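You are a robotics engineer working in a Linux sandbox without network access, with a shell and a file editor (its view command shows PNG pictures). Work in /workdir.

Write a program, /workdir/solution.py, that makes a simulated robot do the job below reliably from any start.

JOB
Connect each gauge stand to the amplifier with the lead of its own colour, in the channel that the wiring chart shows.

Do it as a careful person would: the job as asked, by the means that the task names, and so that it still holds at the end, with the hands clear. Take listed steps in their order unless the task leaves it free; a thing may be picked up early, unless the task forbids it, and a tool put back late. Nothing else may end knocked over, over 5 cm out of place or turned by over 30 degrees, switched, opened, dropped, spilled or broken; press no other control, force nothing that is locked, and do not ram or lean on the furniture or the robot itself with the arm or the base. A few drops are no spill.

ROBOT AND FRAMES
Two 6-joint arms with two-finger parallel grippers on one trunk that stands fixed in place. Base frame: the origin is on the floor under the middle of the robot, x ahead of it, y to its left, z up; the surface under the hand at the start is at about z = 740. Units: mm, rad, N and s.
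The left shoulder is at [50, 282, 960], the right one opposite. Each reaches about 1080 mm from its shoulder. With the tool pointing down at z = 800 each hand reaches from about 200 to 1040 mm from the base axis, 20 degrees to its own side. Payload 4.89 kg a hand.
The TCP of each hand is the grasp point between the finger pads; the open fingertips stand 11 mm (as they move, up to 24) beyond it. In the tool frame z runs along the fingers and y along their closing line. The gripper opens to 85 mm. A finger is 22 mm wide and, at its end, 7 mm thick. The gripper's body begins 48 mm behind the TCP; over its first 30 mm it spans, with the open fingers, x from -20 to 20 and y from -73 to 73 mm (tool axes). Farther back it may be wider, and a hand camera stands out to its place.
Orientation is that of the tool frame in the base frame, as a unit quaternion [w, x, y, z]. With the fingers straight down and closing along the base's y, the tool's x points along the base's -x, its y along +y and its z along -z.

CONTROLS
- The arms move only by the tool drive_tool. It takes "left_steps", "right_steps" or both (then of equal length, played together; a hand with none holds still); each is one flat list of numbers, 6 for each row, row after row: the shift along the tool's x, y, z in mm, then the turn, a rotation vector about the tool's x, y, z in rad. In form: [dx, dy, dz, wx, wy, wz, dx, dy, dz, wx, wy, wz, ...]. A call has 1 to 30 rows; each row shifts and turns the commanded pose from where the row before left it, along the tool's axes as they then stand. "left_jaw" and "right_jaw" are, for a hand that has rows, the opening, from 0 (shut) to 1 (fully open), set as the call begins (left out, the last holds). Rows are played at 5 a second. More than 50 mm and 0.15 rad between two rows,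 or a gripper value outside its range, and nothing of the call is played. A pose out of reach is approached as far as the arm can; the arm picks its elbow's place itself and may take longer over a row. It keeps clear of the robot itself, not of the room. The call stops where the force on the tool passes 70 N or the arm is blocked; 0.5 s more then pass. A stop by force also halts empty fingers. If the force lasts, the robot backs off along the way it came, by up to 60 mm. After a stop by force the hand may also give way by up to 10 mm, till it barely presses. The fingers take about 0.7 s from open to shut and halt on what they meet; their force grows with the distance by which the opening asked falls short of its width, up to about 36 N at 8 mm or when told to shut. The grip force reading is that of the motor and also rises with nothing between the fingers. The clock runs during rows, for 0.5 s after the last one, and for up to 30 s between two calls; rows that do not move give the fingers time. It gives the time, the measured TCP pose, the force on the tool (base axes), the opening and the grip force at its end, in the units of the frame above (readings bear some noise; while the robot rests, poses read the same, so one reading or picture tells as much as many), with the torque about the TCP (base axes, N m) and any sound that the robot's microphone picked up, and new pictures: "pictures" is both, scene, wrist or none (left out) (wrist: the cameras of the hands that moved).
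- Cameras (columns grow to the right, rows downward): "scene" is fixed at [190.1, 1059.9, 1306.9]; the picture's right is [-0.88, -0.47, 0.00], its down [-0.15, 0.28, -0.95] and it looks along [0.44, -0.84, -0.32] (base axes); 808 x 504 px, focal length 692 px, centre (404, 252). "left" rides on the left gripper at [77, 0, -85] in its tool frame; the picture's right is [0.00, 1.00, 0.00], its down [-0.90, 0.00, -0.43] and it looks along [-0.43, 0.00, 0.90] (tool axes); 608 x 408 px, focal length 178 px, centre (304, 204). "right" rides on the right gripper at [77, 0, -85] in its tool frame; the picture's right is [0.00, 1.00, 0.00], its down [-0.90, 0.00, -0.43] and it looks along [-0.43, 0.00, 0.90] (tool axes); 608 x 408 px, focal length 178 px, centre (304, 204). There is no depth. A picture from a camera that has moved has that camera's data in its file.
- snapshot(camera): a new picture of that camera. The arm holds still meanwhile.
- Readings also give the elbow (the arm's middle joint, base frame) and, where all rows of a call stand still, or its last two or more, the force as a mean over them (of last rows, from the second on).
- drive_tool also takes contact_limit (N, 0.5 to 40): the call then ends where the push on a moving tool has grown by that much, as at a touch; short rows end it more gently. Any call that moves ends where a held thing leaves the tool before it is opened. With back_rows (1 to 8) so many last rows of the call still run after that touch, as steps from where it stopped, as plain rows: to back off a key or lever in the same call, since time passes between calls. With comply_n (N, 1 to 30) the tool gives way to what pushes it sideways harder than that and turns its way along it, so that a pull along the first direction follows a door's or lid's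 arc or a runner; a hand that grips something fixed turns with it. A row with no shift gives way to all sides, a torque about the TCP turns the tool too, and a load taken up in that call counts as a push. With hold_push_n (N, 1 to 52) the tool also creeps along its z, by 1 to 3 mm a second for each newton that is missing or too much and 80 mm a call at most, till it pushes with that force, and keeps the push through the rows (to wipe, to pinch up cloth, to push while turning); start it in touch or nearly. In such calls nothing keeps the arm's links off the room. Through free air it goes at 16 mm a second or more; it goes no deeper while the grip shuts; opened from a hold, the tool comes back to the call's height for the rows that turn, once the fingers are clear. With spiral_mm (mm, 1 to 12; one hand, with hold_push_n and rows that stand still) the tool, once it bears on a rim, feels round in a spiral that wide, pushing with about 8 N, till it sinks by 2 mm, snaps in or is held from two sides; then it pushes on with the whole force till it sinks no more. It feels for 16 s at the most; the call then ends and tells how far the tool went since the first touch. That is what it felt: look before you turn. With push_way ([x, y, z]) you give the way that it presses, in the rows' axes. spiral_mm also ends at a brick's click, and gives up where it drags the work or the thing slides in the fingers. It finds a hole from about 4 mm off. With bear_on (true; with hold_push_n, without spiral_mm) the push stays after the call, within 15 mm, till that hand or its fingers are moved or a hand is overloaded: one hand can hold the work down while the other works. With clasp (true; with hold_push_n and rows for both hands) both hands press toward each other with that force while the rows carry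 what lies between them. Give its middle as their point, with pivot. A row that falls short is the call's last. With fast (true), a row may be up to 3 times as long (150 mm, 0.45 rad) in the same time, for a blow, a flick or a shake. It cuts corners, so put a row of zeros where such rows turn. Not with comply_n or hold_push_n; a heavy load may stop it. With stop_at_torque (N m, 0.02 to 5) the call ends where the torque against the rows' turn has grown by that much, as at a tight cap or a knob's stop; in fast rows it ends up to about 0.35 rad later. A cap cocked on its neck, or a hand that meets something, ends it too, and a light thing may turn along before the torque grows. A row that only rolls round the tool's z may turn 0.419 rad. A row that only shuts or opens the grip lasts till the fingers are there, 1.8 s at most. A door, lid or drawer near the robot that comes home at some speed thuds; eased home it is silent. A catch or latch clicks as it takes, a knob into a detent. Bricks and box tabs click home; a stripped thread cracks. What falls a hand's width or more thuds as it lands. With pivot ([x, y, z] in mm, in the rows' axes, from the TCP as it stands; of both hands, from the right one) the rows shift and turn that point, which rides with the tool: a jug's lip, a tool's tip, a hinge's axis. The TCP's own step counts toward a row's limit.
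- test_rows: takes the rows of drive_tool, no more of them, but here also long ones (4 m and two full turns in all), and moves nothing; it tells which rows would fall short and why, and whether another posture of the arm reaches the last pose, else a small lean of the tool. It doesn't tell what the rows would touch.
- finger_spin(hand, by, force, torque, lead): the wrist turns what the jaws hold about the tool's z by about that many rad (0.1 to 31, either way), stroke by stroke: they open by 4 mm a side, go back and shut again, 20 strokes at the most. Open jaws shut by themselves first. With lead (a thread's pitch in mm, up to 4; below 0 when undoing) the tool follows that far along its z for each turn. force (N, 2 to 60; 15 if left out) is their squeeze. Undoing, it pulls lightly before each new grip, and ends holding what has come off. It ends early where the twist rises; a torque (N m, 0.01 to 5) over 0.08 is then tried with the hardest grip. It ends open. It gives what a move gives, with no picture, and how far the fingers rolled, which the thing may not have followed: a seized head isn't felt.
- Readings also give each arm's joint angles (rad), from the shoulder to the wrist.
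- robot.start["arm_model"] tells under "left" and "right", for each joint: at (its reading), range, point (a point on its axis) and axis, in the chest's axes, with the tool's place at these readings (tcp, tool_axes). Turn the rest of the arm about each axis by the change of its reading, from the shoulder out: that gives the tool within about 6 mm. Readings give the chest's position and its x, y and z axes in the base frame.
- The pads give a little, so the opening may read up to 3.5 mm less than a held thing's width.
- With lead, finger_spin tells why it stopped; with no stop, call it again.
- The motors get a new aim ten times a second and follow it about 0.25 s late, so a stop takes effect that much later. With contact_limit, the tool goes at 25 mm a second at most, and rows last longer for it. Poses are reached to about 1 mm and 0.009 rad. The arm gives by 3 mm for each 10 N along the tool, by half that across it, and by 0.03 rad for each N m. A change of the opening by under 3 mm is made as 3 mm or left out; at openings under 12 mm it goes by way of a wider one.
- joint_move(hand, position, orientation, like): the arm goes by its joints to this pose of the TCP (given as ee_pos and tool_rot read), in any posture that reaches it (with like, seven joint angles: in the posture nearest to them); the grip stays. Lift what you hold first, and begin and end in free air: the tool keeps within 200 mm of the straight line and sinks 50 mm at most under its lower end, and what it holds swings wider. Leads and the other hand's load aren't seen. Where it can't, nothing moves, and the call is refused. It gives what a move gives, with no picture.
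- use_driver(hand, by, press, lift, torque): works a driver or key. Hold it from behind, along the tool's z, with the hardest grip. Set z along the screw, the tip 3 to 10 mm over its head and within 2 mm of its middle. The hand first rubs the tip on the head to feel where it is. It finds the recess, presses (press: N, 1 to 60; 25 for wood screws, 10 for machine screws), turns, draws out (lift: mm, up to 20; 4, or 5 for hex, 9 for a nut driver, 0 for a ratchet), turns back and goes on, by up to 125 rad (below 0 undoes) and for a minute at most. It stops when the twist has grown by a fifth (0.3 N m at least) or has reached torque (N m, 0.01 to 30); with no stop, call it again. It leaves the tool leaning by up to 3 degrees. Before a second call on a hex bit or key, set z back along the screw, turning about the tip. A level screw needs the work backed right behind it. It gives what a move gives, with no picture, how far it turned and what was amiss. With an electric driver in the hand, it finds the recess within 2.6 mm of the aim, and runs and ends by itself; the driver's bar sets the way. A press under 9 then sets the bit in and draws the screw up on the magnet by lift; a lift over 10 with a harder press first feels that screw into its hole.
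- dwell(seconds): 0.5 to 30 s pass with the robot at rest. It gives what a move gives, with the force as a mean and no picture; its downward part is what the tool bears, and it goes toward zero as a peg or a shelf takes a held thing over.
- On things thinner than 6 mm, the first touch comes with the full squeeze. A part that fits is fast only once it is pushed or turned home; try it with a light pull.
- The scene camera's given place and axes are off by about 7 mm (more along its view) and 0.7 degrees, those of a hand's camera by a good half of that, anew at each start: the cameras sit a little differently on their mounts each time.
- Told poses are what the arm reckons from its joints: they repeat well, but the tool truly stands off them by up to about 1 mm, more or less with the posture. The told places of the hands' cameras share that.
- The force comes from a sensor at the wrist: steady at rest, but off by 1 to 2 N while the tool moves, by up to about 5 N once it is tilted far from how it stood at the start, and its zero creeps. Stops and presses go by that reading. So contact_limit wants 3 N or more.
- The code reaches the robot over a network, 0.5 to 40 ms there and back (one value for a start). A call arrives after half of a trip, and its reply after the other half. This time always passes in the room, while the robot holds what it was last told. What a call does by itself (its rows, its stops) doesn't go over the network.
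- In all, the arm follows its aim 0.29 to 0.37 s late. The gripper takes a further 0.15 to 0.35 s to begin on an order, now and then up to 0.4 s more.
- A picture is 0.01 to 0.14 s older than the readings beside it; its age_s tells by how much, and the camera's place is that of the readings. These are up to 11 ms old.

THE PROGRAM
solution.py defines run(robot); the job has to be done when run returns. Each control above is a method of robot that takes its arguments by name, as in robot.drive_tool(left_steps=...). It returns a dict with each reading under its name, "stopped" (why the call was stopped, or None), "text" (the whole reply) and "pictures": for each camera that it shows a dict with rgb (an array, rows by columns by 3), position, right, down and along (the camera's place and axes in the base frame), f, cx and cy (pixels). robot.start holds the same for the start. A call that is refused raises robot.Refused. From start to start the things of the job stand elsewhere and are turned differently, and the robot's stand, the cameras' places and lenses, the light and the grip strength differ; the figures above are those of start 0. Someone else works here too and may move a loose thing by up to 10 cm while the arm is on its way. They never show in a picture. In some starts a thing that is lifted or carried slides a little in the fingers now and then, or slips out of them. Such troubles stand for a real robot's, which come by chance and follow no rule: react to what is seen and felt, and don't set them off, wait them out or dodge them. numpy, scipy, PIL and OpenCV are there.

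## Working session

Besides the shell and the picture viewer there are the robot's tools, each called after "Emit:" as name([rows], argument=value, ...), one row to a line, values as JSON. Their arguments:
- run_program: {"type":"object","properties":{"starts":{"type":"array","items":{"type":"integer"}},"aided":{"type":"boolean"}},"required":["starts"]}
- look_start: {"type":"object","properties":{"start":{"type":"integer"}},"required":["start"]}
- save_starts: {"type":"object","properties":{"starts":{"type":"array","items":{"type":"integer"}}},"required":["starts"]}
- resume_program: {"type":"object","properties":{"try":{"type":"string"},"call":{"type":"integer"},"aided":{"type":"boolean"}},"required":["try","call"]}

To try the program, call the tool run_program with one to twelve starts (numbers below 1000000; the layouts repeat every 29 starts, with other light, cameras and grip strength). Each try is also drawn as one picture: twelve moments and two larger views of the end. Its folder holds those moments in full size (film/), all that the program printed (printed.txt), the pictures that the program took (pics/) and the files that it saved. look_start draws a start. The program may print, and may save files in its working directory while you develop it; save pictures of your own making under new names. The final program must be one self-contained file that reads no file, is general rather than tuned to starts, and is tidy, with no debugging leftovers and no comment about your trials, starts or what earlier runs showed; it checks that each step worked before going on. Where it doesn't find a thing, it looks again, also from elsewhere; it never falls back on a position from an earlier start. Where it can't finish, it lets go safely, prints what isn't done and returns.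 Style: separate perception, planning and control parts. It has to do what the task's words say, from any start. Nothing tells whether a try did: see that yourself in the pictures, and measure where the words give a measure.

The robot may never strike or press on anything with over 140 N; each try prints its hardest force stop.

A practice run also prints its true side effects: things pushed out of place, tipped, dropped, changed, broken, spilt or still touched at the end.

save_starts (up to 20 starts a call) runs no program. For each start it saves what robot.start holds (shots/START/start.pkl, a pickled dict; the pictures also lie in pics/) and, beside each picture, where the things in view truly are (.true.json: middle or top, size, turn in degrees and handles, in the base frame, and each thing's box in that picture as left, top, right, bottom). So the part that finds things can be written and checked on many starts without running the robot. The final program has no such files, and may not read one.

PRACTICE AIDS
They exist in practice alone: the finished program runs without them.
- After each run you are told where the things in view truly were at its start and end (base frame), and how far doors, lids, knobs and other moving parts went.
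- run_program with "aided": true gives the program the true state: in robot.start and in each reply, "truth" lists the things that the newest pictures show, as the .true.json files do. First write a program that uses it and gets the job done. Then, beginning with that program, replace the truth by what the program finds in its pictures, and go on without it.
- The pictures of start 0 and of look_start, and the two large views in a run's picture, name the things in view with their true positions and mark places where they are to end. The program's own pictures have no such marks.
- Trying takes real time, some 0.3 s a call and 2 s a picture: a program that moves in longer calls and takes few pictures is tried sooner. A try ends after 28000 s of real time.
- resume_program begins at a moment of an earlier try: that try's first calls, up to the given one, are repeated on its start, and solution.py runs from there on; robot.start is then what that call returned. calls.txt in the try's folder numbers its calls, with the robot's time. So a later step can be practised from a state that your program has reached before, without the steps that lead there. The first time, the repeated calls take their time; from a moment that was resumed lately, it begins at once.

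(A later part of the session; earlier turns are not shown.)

```bash
cd /workdir; ls; ls dev dev/parts; wc -l dev/parts/*; ls runs | tail -30
```

```text
dev
pics
runs
shots
solution.py
start0
dev:
ba0.py
build.sh
debug.py
e1.py
e2.py
e3.py
e4.py
e5.py
e6.py
e7.py
e8.py
ed.py
kin.py
m0.png
m1.png
mont.py
n.py
o1.py
o2.py
p.py
parts
parts_v12
parts_v15
parts_v17
s.py
sol.py
t1.py
t10.py
t11.py
t12.py
t13.py
t14.py
t15.py
t16.py
t17.py
t18.py
t19.py
t2.py
t20.py
t21.py
t3.py
t4.py
t5.py
t6.py
t7.py
t8.py
t9.py
top.py
truth.py
tv.py
v.py
xlib.py

dev/parts:
p0_head.py
p1_picture.py
p2_boxes.py
p3_chart.py
p4_plugs.py
p5_plan.py
p6_control.py
p7_job.py
  226 dev/parts/p0_head.py
  111 dev/parts/p1_picture.py
  217 dev/parts/p2_boxes.py
  102 dev/parts/p3_chart.py
  247 dev/parts/p4_plugs.py
  543 dev/parts/p5_plan.py
  125 dev/parts/p6_control.py
  476 dev/parts/p7_job.py
 2047 total
016_start1
016_start13
016_start20
016_start26
016_start8
016_start9
017_start117
017_start119
017_start121
017_start124
017_start125
017_start126
017_start128
017_start129
017_start130
017_start131
017_start136
017_start142
018_start119
018_start125
018_start126
018_start131
018_start142
018_start145
018_start147
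018_start149
018_start152
018_start156
018_start162
018_start164
```

```bash
cd /workdir/dev; cat parts/p0*; cat parts/p5*
```

```text
"""Wire four gauge stands to the amplifier as the wiring chart shows.

The file has four parts: perception (pictures to places), planning (places to
grips and routes), control (guarded arm moves) and the job that joins them.
Lengths are in mm, angles in rad and forces in N, all in the base frame.
"""
import contextlib
import functools
import itertools
import math
from dataclasses import dataclass, field, replace

import cv2
import numpy as np
from scipy import ndimage, optimize, spatial
from scipy.spatial.transform import Rotation

# ----------------------------------------------------------------------------
# Dimensions and geometry
# ----------------------------------------------------------------------------

rad = math.radians
UP = np.array([0.0, 0.0, 1.0])
SIDES = {"left": 1, "right": -1}
HUES = {"red": 2, "yellow": 48, "green": 122, "blue": 213}
AMPLIFIER = "amplifier"

BENCH = 740.0
SOCKET_HEIGHT = 45.0
CHANNEL_OFFSETS = (75.0, 25.0, -25.0, -75.0)    # channels 1 to 4, to the left
BOX_DEPTH = 110.0
BARREL_RADIUS, BARREL_HALF = 7.0, 17.5
PIN_RADIUS, PIN_TIP = 3.0, 45.5                 # along a plug, from its barrel's middle
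BOOT_RADIUS, BOOT_END = 4.0, -27.5
HOME_DEPTH = PIN_TIP - BARREL_HALF
CORD_RADIUS = 2.3
CAMERA_PLACE = np.array([77.0, 0.0, -85.0])     # tool frame
ACROSS = np.array([0.0, 1.0, 0.0])              # tool frame: the fingers' closing line


def other_hand(hand):
    return "left" if hand == "right" else "right"


def heading(yaw):
    return np.array([math.cos(yaw), math.sin(yaw), 0.0])


def level_axes(yaw):
    """Columns: ahead, left and up for something that is turned by yaw."""
    return np.column_stack([heading(yaw), heading(yaw + math.pi / 2), UP])


def wrap(angle):
    return (angle + math.pi) % (2 * math.pi) - math.pi


def turn_matrix(vector):
    return Rotation.from_rotvec(vector).as_matrix()


def turn_vector(matrix):
    return Rotation.from_matrix(matrix).as_rotvec()


def tool_axes(yaw, tilt):
    """Fingers point down, swung forward by tilt toward yaw; the camera trails."""
    z = math.sin(tilt) * heading(yaw) - math.cos(tilt) * UP
    x = -math.cos(tilt) * heading(yaw) - math.sin(tilt) * UP
    return np.column_stack([x, heading(yaw + math.pi / 2), z])


def lattice(*axes):
    return np.array(list(itertools.product(*axes)), float)


def fingertip(opening):
    """How far the fingertips stand beyond the TCP."""
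    return 24.0 - 0.92 * (57.15 - math.sqrt(57.15 ** 2 - (opening / 2 - 4.9) ** 2))


@functools.lru_cache(maxsize=None)
def gripper_balls(opening):
    """The hand with its camera as balls: rows of x, y, z, radius (tool frame)."""
    tip, inner = fingertip(opening), opening / 2
    joint = np.array([inner + 25.0, tip - 49.0])
    knuckle = np.array([56.0 + 0.08 * opening, -64.0 - 0.27 * opening])
    half = [(x, inner + 3.5, tip - back, 3.5) for x in (-7.5, 0, 7.5) for back in (3.5, 10)]
    half += [(x, inner + 7.0, tip - back, 7.0) for x in (-5, 5) for back in (18, 27, 36)]
    half += [(x, inner + 15.0, tip - 42.0, 7.0) for x in (-6, 6)]
    for share in np.linspace(0, 1, 5):
        half += [(x, *(joint + share * (knuckle - joint)), 8.0) for x in (-6, 6)]
        half += [(x, inner + 8.0 + share * (5.0 - inner), tip - 46.0 - 50.0 * share, 8.0)
                 for x in (-12, 12)]
    half += [(0, 22.0, -72.0, 23.0), (0, 42.0, -84.0, 14.0)]
    balls = half + [(x, -y, z, r) for x, y, z, r in half]
    balls += [(0, 0, z, 42.0) for z in range(-110, -280, -28)]
    balls += [(88.0, 0, -100.0, 32.0), (55.0, 0, -115.0, 20.0)]
    return np.array(balls, float)


@dataclass
class Pose:
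    position: np.ndarray
    axes: np.ndarray

    def moved(self, shift):
        return Pose(self.position + shift, self.axes)

    def raised(self, distance):
        """Moved upward between the fingers: straight up unless the hand leans sideways."""
        way = UP - self.axes[2, 1] * self.axes[:, 1]
        return self.moved(distance * way / np.linalg.norm(way))

    def rolled(self, plug, lean):
        """Leant sideways about a plug's axis."""
        turn = turn_matrix(lean * plug.axis)
        return Pose(plug.centre + turn @ (self.position - plug.centre), turn @ self.axes)

    def to_base(self, points):
        return self.position + np.asarray(points) @ self.axes.T

    def to_tool(self, points):
        return (np.asarray(points) - self.position) @ self.axes

    @property
    def angles(self):
        """Yaw, tilt and sideways lean."""
        return Rotation.from_matrix(self.axes @ tool_axes(0, 0)).as_euler("ZYX") * [1, -1, 1]

    def toward(self, other, share):
        """A pose in between; the wrist turns by way of straight ahead."""
        angles = self.angles + share * (other.angles - self.angles)
        axes = Rotation.from_euler("ZYX", angles * [1, -1, 1]).as_matrix() @ tool_axes(0, 0)
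        return Pose(self.position + share * (other.position - self.position), axes)

    def gap(self, other):
        """Distance and angle to another pose."""
        return (np.linalg.norm(other.position - self.position),
                np.linalg.norm(other.angles - self.angles))


def subdivide(poses, step, turn):
    """The poses after the first, with more between them: step mm and turn rad apart at most."""
    fine = []
    for start, end in zip(poses, poses[1:]):
        distance, angle = start.gap(end)
        count = max(1, math.ceil(distance / step), math.ceil(angle / turn))
        fine += [start.toward(end, (k + 1) / count) for k in range(count)]
    return fine


@dataclass
class Box:
    """A gauge stand (named by its colour) or the amplifier.

    x, y is the middle of its front face; yaw is the way that a plug goes in.
    """
    name: str
    x: float
    y: float
    yaw: float
    rough: bool = False     # placed without a sight of a socket

    @property
    def half_width(self):
        return 105.0 if self.name == AMPLIFIER else 40.0

    @property
    def offsets(self):
        return CHANNEL_OFFSETS if self.name == AMPLIFIER else (0.0,)

    def place(self, points):
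        """From (into the box, to the left, above the bench) to the base frame."""
        return np.array([self.x, self.y, BENCH]) + np.asarray(points) @ level_axes(self.yaw).T

    def local(self, points):
        return (np.asarray(points) - [self.x, self.y, BENCH]) @ level_axes(self.yaw)

    def socket(self, index=0):
        return self.place([0.0, self.offsets[index], SOCKET_HEIGHT])

    def blocks(self):
        """Its solid parts, each as lowest and highest corner in its own frame."""
        body = ((0, -self.half_width, 0), (BOX_DEPTH, self.half_width, 72))
        return [body] if self.name == AMPLIFIER else [body, ((26, -38, 70), (BOX_DEPTH, 24, 192))]


@dataclass
class Plug:
    """A plug: the middle of its barrel and the way that its pin points."""
    colour: str
    centre: np.ndarray
    axis: np.ndarray
    score: float = 0.0

    @property
    def yaw(self):
        return math.atan2(self.axis[1], self.axis[0])

    def along(self, distance):
        return self.centre + np.multiply.outer(distance, self.axis)

    def balls(self):
        """The plug as balls: rows of x, y, z, radius."""
        places, radii = np.array([(-24, 4), (-12, 7), (-6, 7), (0, 7), (6, 7), (12, 7),
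                                  (24, 3), (33, 3), (42.5, 3)]).T
        return np.column_stack([self.along(places), radii])

    def in_tool(self, tool):
        return replace(self, centre=tool.to_tool(self.centre), axis=self.axis @ tool.axes)

    def in_base(self, tool):
        return replace(self, centre=tool.to_base(self.centre), axis=tool.axes @ self.axis)


def lying_plug(colour, x, y, yaw, score=0.0):
    return Plug(colour, np.array([x, y, BENCH + BARREL_RADIUS]), heading(yaw), score)


def entering_plug(colour, box, index, depth):
    """A plug in line with a socket, with its pin's tip depth mm inside."""
    axis = heading(box.yaw)
    return Plug(colour, box.socket(index) + (depth - PIN_TIP) * axis, axis)


# ----------------------------------------------------------------------------
# Planning: reach, room, grips and the next move
# ----------------------------------------------------------------------------

TILTS = (rad(20), rad(28), rad(13), rad(35))
LEANS = (0.0, rad(14), rad(-14), rad(27), rad(-27))
LONGEST_SPAN = 400.0        # between the two plugs of a lead, with the cord still slack
CARRY_HEIGHT = 90.0
LINE_UP_GAP = 25.0          # between a pin and its socket, where the hand takes its last look
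HOVER = 55.0                # above a grip, where the hand takes its close look
RELEASE_OPENING = 26.0
RELAY_COST = 120.0
ORDER_COST = 250.0
LEAD_LENGTH = 260.0         # of a folded lead, from its barrels to its bend
HANGING_LENGTH = 555.0      # of a lead that hangs from a plug, down to the tip of its other pin
ASTRIDE_OPENING = 9.0       # wider than a boot, narrower than a barrel
BRACE_RISE = 60.0


class Reach:
    """What one arm reaches without stretching out straight or leaving its posture."""

    def __init__(self, model, chest, chest_axes):
        frame = Pose(np.array(chest, float), np.array(chest_axes, float).T)
        self.rest = np.array(model["at"])
        self.limits = np.array(model["range"], float)
        self.limits[3, 0] = 0.4
        self.limits[6] *= 0.96
        self.points = frame.to_base(model["point"])
        self.axes = np.array(model["axis"]) @ frame.axes.T
        self.tool = Pose(frame.to_base(model["tcp"]), frame.axes @ np.array(model["tool_axes"]).T)

    def _forward(self, joints):
        turn, shift, points, axes = np.eye(3), np.zeros(3), [], []
        steps = turn_matrix(self.axes * (joints - self.rest)[:, None])
        for point, axis, step in zip(self.points, self.axes, steps):
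            points.append(turn @ point + shift)
            axes.append(turn @ axis)
            shift, turn = turn @ (point - step @ point) + shift, turn @ step
        return Pose(turn @ self.tool.position + shift, turn @ self.tool.axes), np.array(points), np.array(axes)

    def links(self, pose):
        """The forearm and wrist as balls when the hand is at a pose; None if it is out of reach."""
        joints = self.rest.copy()
        joints[6] += (pose.angles[0] - self.tool.angles[0]) * (self.axes[6] @ UP)
        for _ in range(14):
            tool, points, axes = self._forward(joints)
            miss = np.r_[(pose.position - tool.position) / 300, turn_vector(pose.axes @ tool.axes.T)]
            if np.abs(miss).max() < 3e-3:
                chain = [*points[3:6], points[6] + 100 * axes[6]]
                centres = np.vstack([np.linspace(a, b, n) for a, b, n in zip(chain, chain[1:], (10, 4, 4))])
                return np.column_stack([centres, np.full(len(centres), 52.0)])
            slopes = np.vstack([np.cross(axes, tool.position - points).T / 300, axes.T])
            change = slopes.T @ np.linalg.solve(slopes @ slopes.T + 1e-3 * np.eye(6), miss)
            joints = np.clip(joints + change * min(1, 0.5 / np.abs(change).max()), *self.limits.T)
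        return None

    def covers(self, pose):
        return self.links(pose) is not None


@dataclass(frozen=True)
class Grip:
    """How the fingers take a lying plug.

    skew turns them against the plug, which falls in line as they shut; along is
    the place on the plug, from its barrel's middle toward the pin; slack is how
    much wider than needed they open.
    """
    tilt: float
    skew: float = 0.0
    along: float = 0.0
    slack: float = 15.0

    @property
    def turn(self):
        """How far the plug swings as the fingers shut."""
        return wrap(2 * self.skew) / 2

    @property
    def thickness(self):
        return 2 * (PIN_RADIUS if self.along > BARREL_HALF else
                    CORD_RADIUS if self.along < BOOT_END else BARREL_RADIUS)

    @property
    def can_insert(self):
        return abs(self.along) <= 8 and abs(self.skew) < rad(36)

    @property
    def opening(self):
        return round(self.thickness / math.cos(self.turn) + 21 * abs(math.tan(self.turn)) + self.slack)

    def pose(self, plug):
        """The fingertips end just above the bench and short of the barrel's front."""
        axes = tool_axes(plug.yaw + self.skew, self.tilt)
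        ahead = heading(plug.yaw + self.skew)
        front, rear = np.array([(-11, 0, 24), (11, 0, 24)]) @ axes.T
        return Pose(plug.along(self.along) + (11.5 - front @ ahead) * ahead
                    + (0.7 - BARREL_RADIUS - rear[2]) * UP, axes)

    def held(self, plug):
        """The plug as it lies once the fingers have shut."""
        axis = heading(plug.yaw + self.turn)
        return replace(plug, centre=plug.along(self.along) - self.along * axis, axis=axis)

    def shut(self):
        """The same grip once the plug has fallen in line."""
        return replace(self, skew=self.skew - self.turn, slack=Grip.slack)

    def footprint(self, plug):
        """Points of the bench that the fingertips sweep as they shut."""
        sideways = np.arange(5.0, self.opening / 2 + 9, 2)
        points = lattice(np.arange(-13, 11, 2), np.r_[sideways, -sideways], [0])
        points = plug.along(self.along) + points @ level_axes(plug.yaw + self.skew).T
        return points[np.abs((points - plug.centre) @ heading(plug.yaw + math.pi / 2)) > 8]


def grips_by_preference():
    """Every grip that is worth trying, each with its cost, the plainest first."""
    grips = []
    for (rank, tilt), back, turn, along, slack in itertools.product(
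            enumerate(TILTS), (0, math.pi), (0, 15, -15, 25, -25, 34, -34, 46, -46),
            (0, -6, 7, 33, 38, -42, -60), (15, 8)):
        cost = 6 * rank + 1.5 * abs(turn) + 1.1 * abs(along) + 4 * back + 2 * (15 - slack)
        grips.append((cost, Grip(tilt, wrap(back + rad(turn)), along, slack)))
    return sorted(grips, key=lambda entry: entry[0])


def astride(plug, tilt, lean):
    """The hand's pose with a finger on each side of a plug's boot, against the barrel's rear."""
    axes = tool_axes(plug.yaw, tilt)
    corner = plug.along(-BARREL_HALF) - 4 * UP
    return Pose(corner - axes @ [-11, 0, fingertip(ASTRIDE_OPENING)], axes).rolled(plug, lean)


def cord_side(plug):
    """1 if the cord runs off to the left, -1 if to the right."""
    return -1 if plug.axis[1] > 0 else 1


def hand_balls(pose, opening, held=None):
    """A hand at a pose as balls, with a held plug (given in the tool frame) if there is one."""
    balls = gripper_balls(opening)
    if held is not None:
        balls = np.vstack([balls, held.balls()])
    return np.column_stack([pose.to_base(balls[:, :3]), balls[:, 3]])


def lifted(plug, back=0.0):
    """A lying plug as balls, slid back and raised to the height of the sockets."""
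    return replace(plug, centre=plug.along(-back) + (SOCKET_HEIGHT - BARREL_RADIUS) * UP).balls()


def ball_gap(some, others):
    return (spatial.distance.cdist(some[:, :3], others[:, :3]) - some[:, 3:] - others[:, 3]).min()


@dataclass
class Move:
    """Take a plug, then either put it in its socket or lay it at a better spot.
< truncated lines 387-520 >
... CARRY_HEIGHT - 35, 4))]
            room = min(fixed.room(hand_balls(pose, RELEASE_OPENING)) for pose in poses)
            if room > 1:
                return lean
            best = max(best, (room, lean), key=lambda entry: entry[0])
        return best[1]

    def inserters(self, socket):
        """The hands and tilts with which a socket can be reached, each with the lean that it takes."""
        home, ways = self.scene.entering(socket, HOME_DEPTH), {}
        for tilt in TILTS:
            pose = Grip(tilt).pose(home)
            lean = self.lean_at(socket, pose)
            if lean is not None:
                ways.update({(hand, tilt): lean for hand in self.hands_for(pose.rolled(home, lean))})
        return ways

    def direct(self, plug, socket, obstacles):
        """The best move that takes a plug straight to its socket, or None."""
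        inserters, home = self.inserters(socket), self.scene.entering(socket, HOME_DEPTH)
        for cost, grip in itertools.islice(self.picks(plug, obstacles, lambda grip: grip.can_insert), 30):
            pick = grip.pose(plug)
            for hand in self.hands_for(pick, pick.moved(HOVER * UP), grip.shut().pose(home)):
                if (hand, grip.tilt) in inserters:
                    return Move(plug, hand, grip, socket, cost, inserters[hand, grip.tilt])
        return None

    def spot_for(self, move, plug):
        """A bare place, clear of all sockets, from which the move's plug (now as given) can go to its own."""
        bench, grip = self.scene.bench, move.grip.shut()
        obstacles = Obstacles(replace(self.scene, filled=set(self.scene.wanted)), move.plug)
        places = lattice(np.arange(520, 900, 12), np.arange(-480, 481, 20), plug.yaw + rad(30) * np.arange(-6, 6))
        places = places[(np.abs(wrap(places[:, 2])) < rad(115)) & (np.abs(wrap(places[:, 2] + grip.skew)) < rad(150))]
        costs = (np.linalg.norm(places[:, :2] - plug.centre[:2], axis=1)
                 + 0.4 * np.linalg.norm(places[:, :2] - self.scene.entering(move.socket, 0).centre[:2], axis=1)
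                 + 80 * np.abs(wrap(places[:, 2] - plug.yaw)))
        for other in self.scene.seated():
            if other.colour == plug.colour:
                span = np.linalg.norm(places[:, :2] - other.centre[:2], axis=1)
                costs += 20 * np.clip(span - LONGEST_SPAN, 0, None)
        ahead, left, _ = np.vstack([lattice(range(-24, 25, 4), range(-28, 29, 4), [0]),
                                    lattice(range(-48, 53, 4), (-8, -4, 0, 4, 8), [0])]).T
        cos, sin = np.cos(places[:, 2:]), np.sin(places[:, 2:])
        points = np.stack([places[:, :1] + cos * ahead - sin * left,
                           places[:, 1:2] + sin * ahead + cos * left], axis=-1)
        costs += 6 * (~bench.bare()[bench.cells(points)]).sum(axis=1)
        inserters = self.inserters(move.socket)
        for index in np.argsort(costs)[:1500]:
            spot = lying_plug(plug.colour, *places[index])
            # The cord may swing the plug part of the way back once it is let go.
            swung = lying_plug(plug.colour, *places[index, :2], spot.yaw + 0.6 * wrap(plug.yaw - spot.yaw))
            pose = grip.pose(spot)
            if (all(obstacles.room(hand_balls(Grip(TILTS[0]).pose(lying), 29)) > 10 for lying in (spot, swung))
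                    and obstacles.room(np.vstack([hand_balls(pose, grip.opening), spot.balls(), lifted(spot)])) > 6
                    and self.reach[move.hand].covers(pose.moved(HOVER * UP))
                    and any(self.reach[hand].covers(Grip(tilt).pose(swung).moved([15, -20 * SIDES[hand], HOVER]))
                            for hand, tilt in inserters)):
                return spot
        return None

    def relay(self, plug, socket, obstacles):
        """A move that only brings a plug to a better spot, or None."""
        tried = set()
        for cost, grip in itertools.islice(self.picks(plug, obstacles), 30):
            pick = grip.pose(plug)
            for hand in self.hands_for(pick, pick.moved(HOVER * UP)):
                kind = (hand, abs(grip.skew) > math.pi / 2)
                if kind not in tried:
                    tried.add(kind)
                    move = Move(plug, hand, grip, socket, cost + RELAY_COST)
                    move.spot = self.spot_for(move, plug)
                    if move.spot is not None:
                        return move
        return None

    def way_out(self, move):
        """How far a plug has to slide back before it is lifted, to come out from under cords and seated plugs."""
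        places, obstacles = np.arange(move.grip.along + 9, PIN_TIP + 3, 2), Obstacles(self.scene, move.plug)
        covered = places[self.scene.bench.cords_over(move.plug.along(places))]
        back = PIN_TIP + 20 - covered[0] if len(covered) else 0
        while back < 50 and obstacles.room(lifted(move.plug, back)) < 2:
            back += 10
        return back

    def covering(self, colour, other):
        """The share of another loose lead that this one is drawn over as it is plugged in."""
        scene = self.scene
        ends = [plug.centre[1] for plug in scene.plugs(colour)
                + [scene.entering(socket, 0) for socket in scene.free_sockets(colour)]]
        ys = np.ravel([plug.along(np.linspace(-LEAD_LENGTH, PIN_TIP, 30))[:, 1] for plug in scene.plugs(other)])
        return np.exp(-np.abs(ys - np.clip(ys, min(ends), max(ends))) / 40).sum() / 60

    def lead_order(self, but=None):
        """The order of the leads not yet begun in which they cover each other least, and how much that is."""
        waiting = [colour for colour in HUES if len(self.scene.free_sockets(colour)) == 2 and colour != but]
        cover = {pair: self.covering(*pair) for pair in itertools.permutations(waiting, 2)}
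        return min((sum(cover[pair] for pair in itertools.combinations(order, 2)), order)
                   for order in itertools.permutations(waiting))[::-1]

    def misorder(self, plug, socket):
        """What it costs to begin a folded lead with this plug and socket.

        The socket on the lead's own side comes first. It takes the rear plug, so that the other
        stays clear of the boxes. A lead from far out gives its front plug: the rear one would
        shove the other into the cords that are already there.
        """
        pair = self.scene.pair(plug.colour)
        if pair is None:
            return 0.0
        side = cord_side(pair)
        ys = [side * self.scene.entering(free, 0).centre[1] for free in self.scene.free_sockets(plug.colour)]
        own_side = side * self.scene.entering(socket, 0).centre[1] == max(ys)
        rear = side * np.cross(pair.axis, plug.centre - pair.centre)[2] > 0
        far_out = side * pair.centre[1] - max(ys) > 200
        return ORDER_COST * (2 * (not own_side) + (rear == far_out))

    def urgency(self, plug, socket):
        """Low for what should go first: what is begun, then the one that will cover least."""
        if len(self.scene.free_sockets(plug.colour)) == 1:
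            return -4 * ORDER_COST
        if self.relayed is not None and (socket, plug.colour) == (self.relayed.socket, self.relayed.plug.colour):
            if plug is min(self.scene.plugs(plug.colour),
                           key=lambda own: np.linalg.norm(own.centre - self.relayed.spot.centre)):
                return -ORDER_COST
        return 3 * ORDER_COST * self.lead_order()[0].index(plug.colour) + self.misorder(plug, socket)

    def sweep(self, pair):
        """A free way out to the bench's end for a folded lead that lies on the bench, or None.

        The fingers first run along the loop to its bend. A sharp turn before that would drag
        one strand only.
        """
        bench, side = self.scene.bench, cord_side(pair)
        front, ends = bench.edges()
        start, bend = pair.along(np.array([-50.0, 10 - LEAD_LENGTH]))[:, :2]
        end = np.array([front + 150, ends[side] + 10 * side])
        if bend[0] < front + 12:
            return None
        fixed, sweeps = Obstacles(replace(self.scene, loose=[])), []

        def crossing(pose, half_width):
            sole = lattice(range(-12, 13, 3), range(-half_width, half_width + 1, 2), [0])
            return bench.cords_over(pose.to_base(sole), but=pair.colour).any()

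        for lane in front + np.arange(40, 131, 15):
            join, leave = bend[1] + side * (30 + 2.5 * abs(lane - bend[0])), end[1] - 220 * side
            points = [start, bend, *([(lane, join), (lane, leave)] if side * join < side * leave else []), end]
            poses = [Pose(np.r_[point, BENCH + fingertip(0) + 2], tool_axes(pair.yaw, 0)) for point in points]
            fine = [poses[0], *subdivide(poses, 20, 1)]
            if min(fixed.room(hand_balls(pose, 0)) for pose in fine) > 5 and not any(crossing(pose, 8) for pose in fine):
                cost = abs(lane - front - 85) + 600 * np.mean([crossing(pose, 34) for pose in fine])
                sweeps += [(cost, Sweep(pair, hand, poses)) for hand in itertools.islice(self.hands_for(*poses), 1)]
        return min(sweeps, key=lambda entry: entry[0])[1] if sweeps else None

    def hoist(self, plug, obstacles):
        """A move that lifts a lead clear of all others by one plug and lays it out at the bench's end, or None."""
        side = cord_side(plug)
        front, ends = self.scene.bench.edges()
        track = np.array([(175, 265), (175, 75), (145, 30), (105, 30), (75, 75), (75, 245)]) * [1, -side] + [front, ends[side]]
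        laid = np.r_[0, np.cumsum(np.linalg.norm(np.diff(track, axis=0), axis=1))]
        spot, yaw = lying_plug(plug.colour, *track[-1], -side * math.pi / 2), -side * rad(20)

        def over(point, height):
            return Pose(np.r_[point, BENCH + height] + 45 * heading(yaw), tool_axes(yaw, rad(60)))

        for cost, grip in itertools.islice(self.picks(plug, obstacles, lambda grip: grip.can_insert), 10):
            way = [over((front + 120, plug.along(-LEAD_LENGTH / 3)[1]), HANGING_LENGTH + 80),
                   over(track[0], HANGING_LENGTH + 80)]
            down = grip.shut().pose(spot)
            for point, share in zip(track, laid / laid[-1]):
                low = down.moved(np.r_[point - track[-1], 12])
                way.append(over(point, HANGING_LENGTH).toward(low, share))
            pick = grip.pose(plug)
            if min(obstacles.room(hand_balls(pose, grip.opening)) for pose in way) > 10:
                for hand in self.hands_for(pick, pick.moved(CARRY_HEIGHT * UP), *way):
                    return Move(plug, hand, grip, (plug.colour, 0), cost, spot=spot, way=way)
        return None

    def next_clearing(self):
        """If the leads would bury each other in any order, the sweep or hoist that does most against that.

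        Only a lead that lies on the far side from its stand goes aside.
        """
        scene, buried = self.scene, self.lead_order()[1]
        self.at_work, self.cord_limit = None, 3
        gains = [(buried - self.lead_order(but=pair.colour)[1], pair) for pair in filter(None, map(scene.pair, HUES))
                 if cord_side(pair) * (scene.boxes[pair.colour].y - scene.boxes[AMPLIFIER].y) < 0]
        for gain, pair in sorted(gains, key=lambda entry: -entry[0]):
            if gain > 0.03 and self.cleared.count(pair.colour) < 3:
                hoists = (self.hoist(plug, Obstacles(scene, plug)) for plug in scene.plugs(pair.colour))
                way = self.sweep(pair) or min(filter(None, hoists), key=lambda move: move.cost, default=None)
                if way is not None:
                    return way
        return None

    def replan(self, move, plug):
        """A move anew for its plug as that is now seen, with the same hand if it will do."""
        self.at_work = move.hand
        obstacles = Obstacles(self.scene, plug)
        if move.way:
            return self.hoist(plug, obstacles)
        return self.direct(plug, move.socket, obstacles) or self.relay(plug, move.socket, obstacles)

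    def next_move(self, cord_limit):
        self.at_work, self.cord_limit = None, cord_limit
        pairs = [(self.urgency(plug, socket), plug, socket)
                 for plug in self.scene.loose for socket in self.scene.free_sockets(plug.colour)]
        best = (np.inf, None)
        for urgency, plug, socket in sorted(pairs, key=lambda pair: pair[0]):
            if urgency >= best[0]:
                break
            obstacles = Obstacles(self.scene, plug)
            move = self.direct(plug, socket, obstacles)
            if move is None and urgency + RELAY_COST < best[0]:
                move = self.relay(plug, socket, obstacles)
            if move is not None and urgency + move.cost < best[0]:
                best = (urgency + move.cost, move)
        return best[1]

    def brace(self, socket, hand, other, pose):
        """Where a shut hand can press on the amplifier while the other, at a pose, pushes a plug in."""
        box, obstacles = self.scene.boxes[socket[0]], Obstacles(self.scene)
        arm = self.reach[other].links(pose)
        if arm is None:
            return None
        arm, best = np.vstack([arm, hand_balls(pose, 9)]), (12.0, None)
        for ahead, left, yaw, tilt in itertools.product((20, 45, 85), (-0.6, 0, 0.5), (15, 40, 65, 90), (5, 20, 35)):
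            axes = tool_axes(rad(-SIDES[hand] * yaw), rad(tilt))
            brace = Pose(box.place([ahead, left * box.offsets[socket[1]], 72]) - axes @ [11, 0, 24], axes)
            links = self.reach[hand].links(brace.moved(BRACE_RISE * UP))
            if links is not None and all(obstacles.room(np.vstack([links, hand_balls(brace, 0)]) + [0, 0, lift, 0]) > 8
                                         for lift in (12, 50)):
                gap = min(ball_gap(np.vstack([links - [0, 0, BRACE_RISE, 0], hand_balls(brace, 0)])
                                   + [0, 0, lift, 0], arm) for lift in (0, BRACE_RISE))
                best = max(best, (min(gap, 50 + 20 * left - abs(ahead - 45) / 10), brace), key=lambda entry: entry[0])
        return best[1]

    def press(self, socket, hand):
        """How to push a plug home: with this hand if it will do, and with the light amplifier held down."""
        self.at_work, home = hand, self.scene.entering(socket, HOME_DEPTH)
        leans = {tilt: self.lean_at(socket, astride(home, tilt, 0)) for tilt in TILTS[:2]}
        ways = [Press(hand, tilt, lean) for tilt, lean in leans.items() if lean is not None
                for hand in self.hands_for(astride(home, tilt, lean))]
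        if socket[0] == AMPLIFIER:
            offset = CHANNEL_OFFSETS[socket[1]]
            for way in sorted(ways, key=lambda way: SIDES[way.hand] * offset < 0):
                way.brace = self.brace(socket, other_hand(way.hand), way.hand, astride(home, way.tilt, way.lean))
                if way.brace is not None:
                    return way
        return ways[0] if ways else None
```

```bash
cd /workdir/dev; sed -n 158,298p parts/p5_plan.py
```

```text
@dataclass
class Move:
    """Take a plug, then either put it in its socket or lay it at a better spot.

    With a way, the whole lead is hoisted along those poses and laid out anew.
    """
    plug: Plug
    hand: str
    grip: Grip
    socket: tuple
    cost: float
    lean: float = 0.0
    spot: Plug = None
    way: list = None


@dataclass
class Sweep:
    """Draw a folded lead aside, with shut fingers that are set down inside its loop."""
    plug: Plug      # midway between the lead's two
    hand: str
    poses: list


@dataclass
class Press:
    """Push a plug home from behind; the other hand holds the box down if it has a brace."""
    hand: str
    tilt: float
    lean: float
    brace: Pose = None


@dataclass
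class Scene:
    """What is known of the bench. A socket is (box name, index)."""
    boxes: dict = field(default_factory=dict)
    wanted: dict = field(default_factory=dict)      # socket to lead colour
    filled: set = field(default_factory=set)
    home: set = field(default_factory=set)          # those of the filled whose plugs are fast
    loose: list = field(default_factory=list)
    bench: BenchView = None

    def entering(self, socket, depth):
        return entering_plug(self.wanted[socket], self.boxes[socket[0]], socket[1], depth)

    def seated(self):
        return [self.entering(socket, HOME_DEPTH) for socket in self.filled]

    def free_sockets(self, colour):
        return [socket for socket, own in self.wanted.items() if own == colour and socket not in self.filled]

    def plugs(self, colour):
        return [plug for plug in self.loose if plug.colour == colour]

    def pair(self, colour):
        """For a lead that lies folded, a plug midway between its two; else None."""
        plugs = self.plugs(colour)
        if (len(plugs) < 2 or np.linalg.norm(plugs[0].centre - plugs[1].centre) > 150
                or plugs[0].axis @ plugs[1].axis < 0.5):
            return None
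        axis = plugs[0].axis + plugs[1].axis
        return Plug(colour, (plugs[0].centre + plugs[1].centre) / 2, axis / np.linalg.norm(axis))


class Obstacles:
    """The boxes and plugs of a scene, but for the one plug that is being handled."""

    def __init__(self, scene, handled=None):
        blocks = [(box, block) for box in scene.boxes.values() for block in box.blocks()]
        self.origins = np.array([box.place([0, 0, 0]) for box, _ in blocks])[:, None]
        self.axes = np.array([level_axes(box.yaw) for box, _ in blocks])
        self.low, self.high = np.array([block for _, block in blocks]).transpose(1, 0, 2)[:, :, None]
        self.plugs = [plug.balls() for plug in scene.seated() + scene.loose if plug is not handled]

    def room(self, balls):
        """The least gap between some balls and any obstacle."""
        local = (balls[:, :3] - self.origins) @ self.axes
        gap = (np.linalg.norm(local - np.clip(local, self.low, self.high), axis=2) - balls[:, 3]).min()
        return min(gap, ball_gap(balls, np.vstack(self.plugs))) if self.plugs else gap

    def route(self, start, goal, opening, held=None):
        """Poses from start to goal: straight if there is room, else higher or farther out."""
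        ends = min(self.room(hand_balls(pose, opening, held)) for pose in (start, goal))
        best = (-np.inf, None)
        for lift, back in sorted(itertools.product((0, 30, 80, 160), (0, 30, 70)), key=sum):
            top = min(start.position[2], goal.position[2]) + lift
            vias = [pose.moved([-back, 0, max(0, top - pose.position[2])]) for pose in (start, goal)]
            poses = [start, *vias, goal] if lift or back else [start, goal]
            room = min(self.room(hand_balls(pose, opening, held)) for pose in subdivide(poses, 15, 0.12))
            if room >= min(14, ends - 1):
                return poses[1:]
            best = max(best, (room, poses[1:]), key=lambda entry: entry[0])
        return best[1]


class Planner:
    """Chooses grips, spots and the order of the work."""

    def __init__(self, scene, reach):
        self.scene, self.reach = scene, reach
        self.grips = grips_by_preference()
        self.failures = []      # moves that came to nothing
        self.relayed = None     # the last move that only brought a plug to a better spot
        self.cleared = []       # the colours of the leads that were put aside, once for each time
        self.at_work = None     # the hand that is already over the plug
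        self.cord_limit = 0     # how many points under the fingertips may have cord on them

    def picks(self, plug, obstacles, usable=lambda grip: True):
        """The grips that have room at a plug and trap no cord, with their costs, the plainest first."""
        failed = {replace(move.grip, slack=0) for move in self.failures if move.plug.colour == plug.colour
                  and np.linalg.norm(move.plug.centre - plug.centre) < 8}
        for cost, grip in self.grips:
            if not usable(grip) or replace(grip, slack=0) in failed or abs(wrap(plug.yaw + grip.skew)) > rad(150):
                continue
            balls = hand_balls(grip.pose(plug), grip.opening)
            if (all(obstacles.room(balls + [0, 0, lift, 0]) > 1.5 for lift in (0, HOVER / 2, HOVER))
                    and ball_gap(balls, plug.balls()) > 2.5
                    and (not grip.turn or obstacles.room(grip.held(plug).balls()) > 0)
                    and self.scene.bench.cords_over(grip.footprint(plug)).sum() <= self.cord_limit):
                yield cost, grip

    def hands_for(self, *poses):
        """The hands that reach all these poses: first the one at work, else the nearer one."""
        side = sum(pose.position[1] - 300 * pose.axes[1, 2] for pose in poses)
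        return (hand for hand in sorted(SIDES, key=lambda hand: (hand != self.at_work, -SIDES[hand] * side))
                if all(self.reach[hand].covers(pose) for pose in poses))

    def lean_at(self, socket, pose):
        """The least sideways lean with which a hand that is at a socket keeps clear of the boxes, or None."""
        home, fixed = self.scene.entering(socket, HOME_DEPTH), Obstacles(replace(self.scene, loose=[]))
        best = (-4.0, None)
        for lean in LEANS:
            leant = pose.rolled(home, lean)
            before = leant.moved(-(HOME_DEPTH + LINE_UP_GAP) * home.axis)
            poses = [leant, leant.raised(HOVER / 2), leant.raised(HOVER), leant.toward(before, 0.5),
                     *(before.moved(rise * UP) for rise in np.linspace(-12, CARRY_HEIGHT - 35, 4))]
            room = min(fixed.room(hand_balls(pose, RELEASE_OPENING)) for pose in poses)
            if room > 1:
                return lean
            best = max(best, (room, lean), key=lambda entry: entry[0])
```

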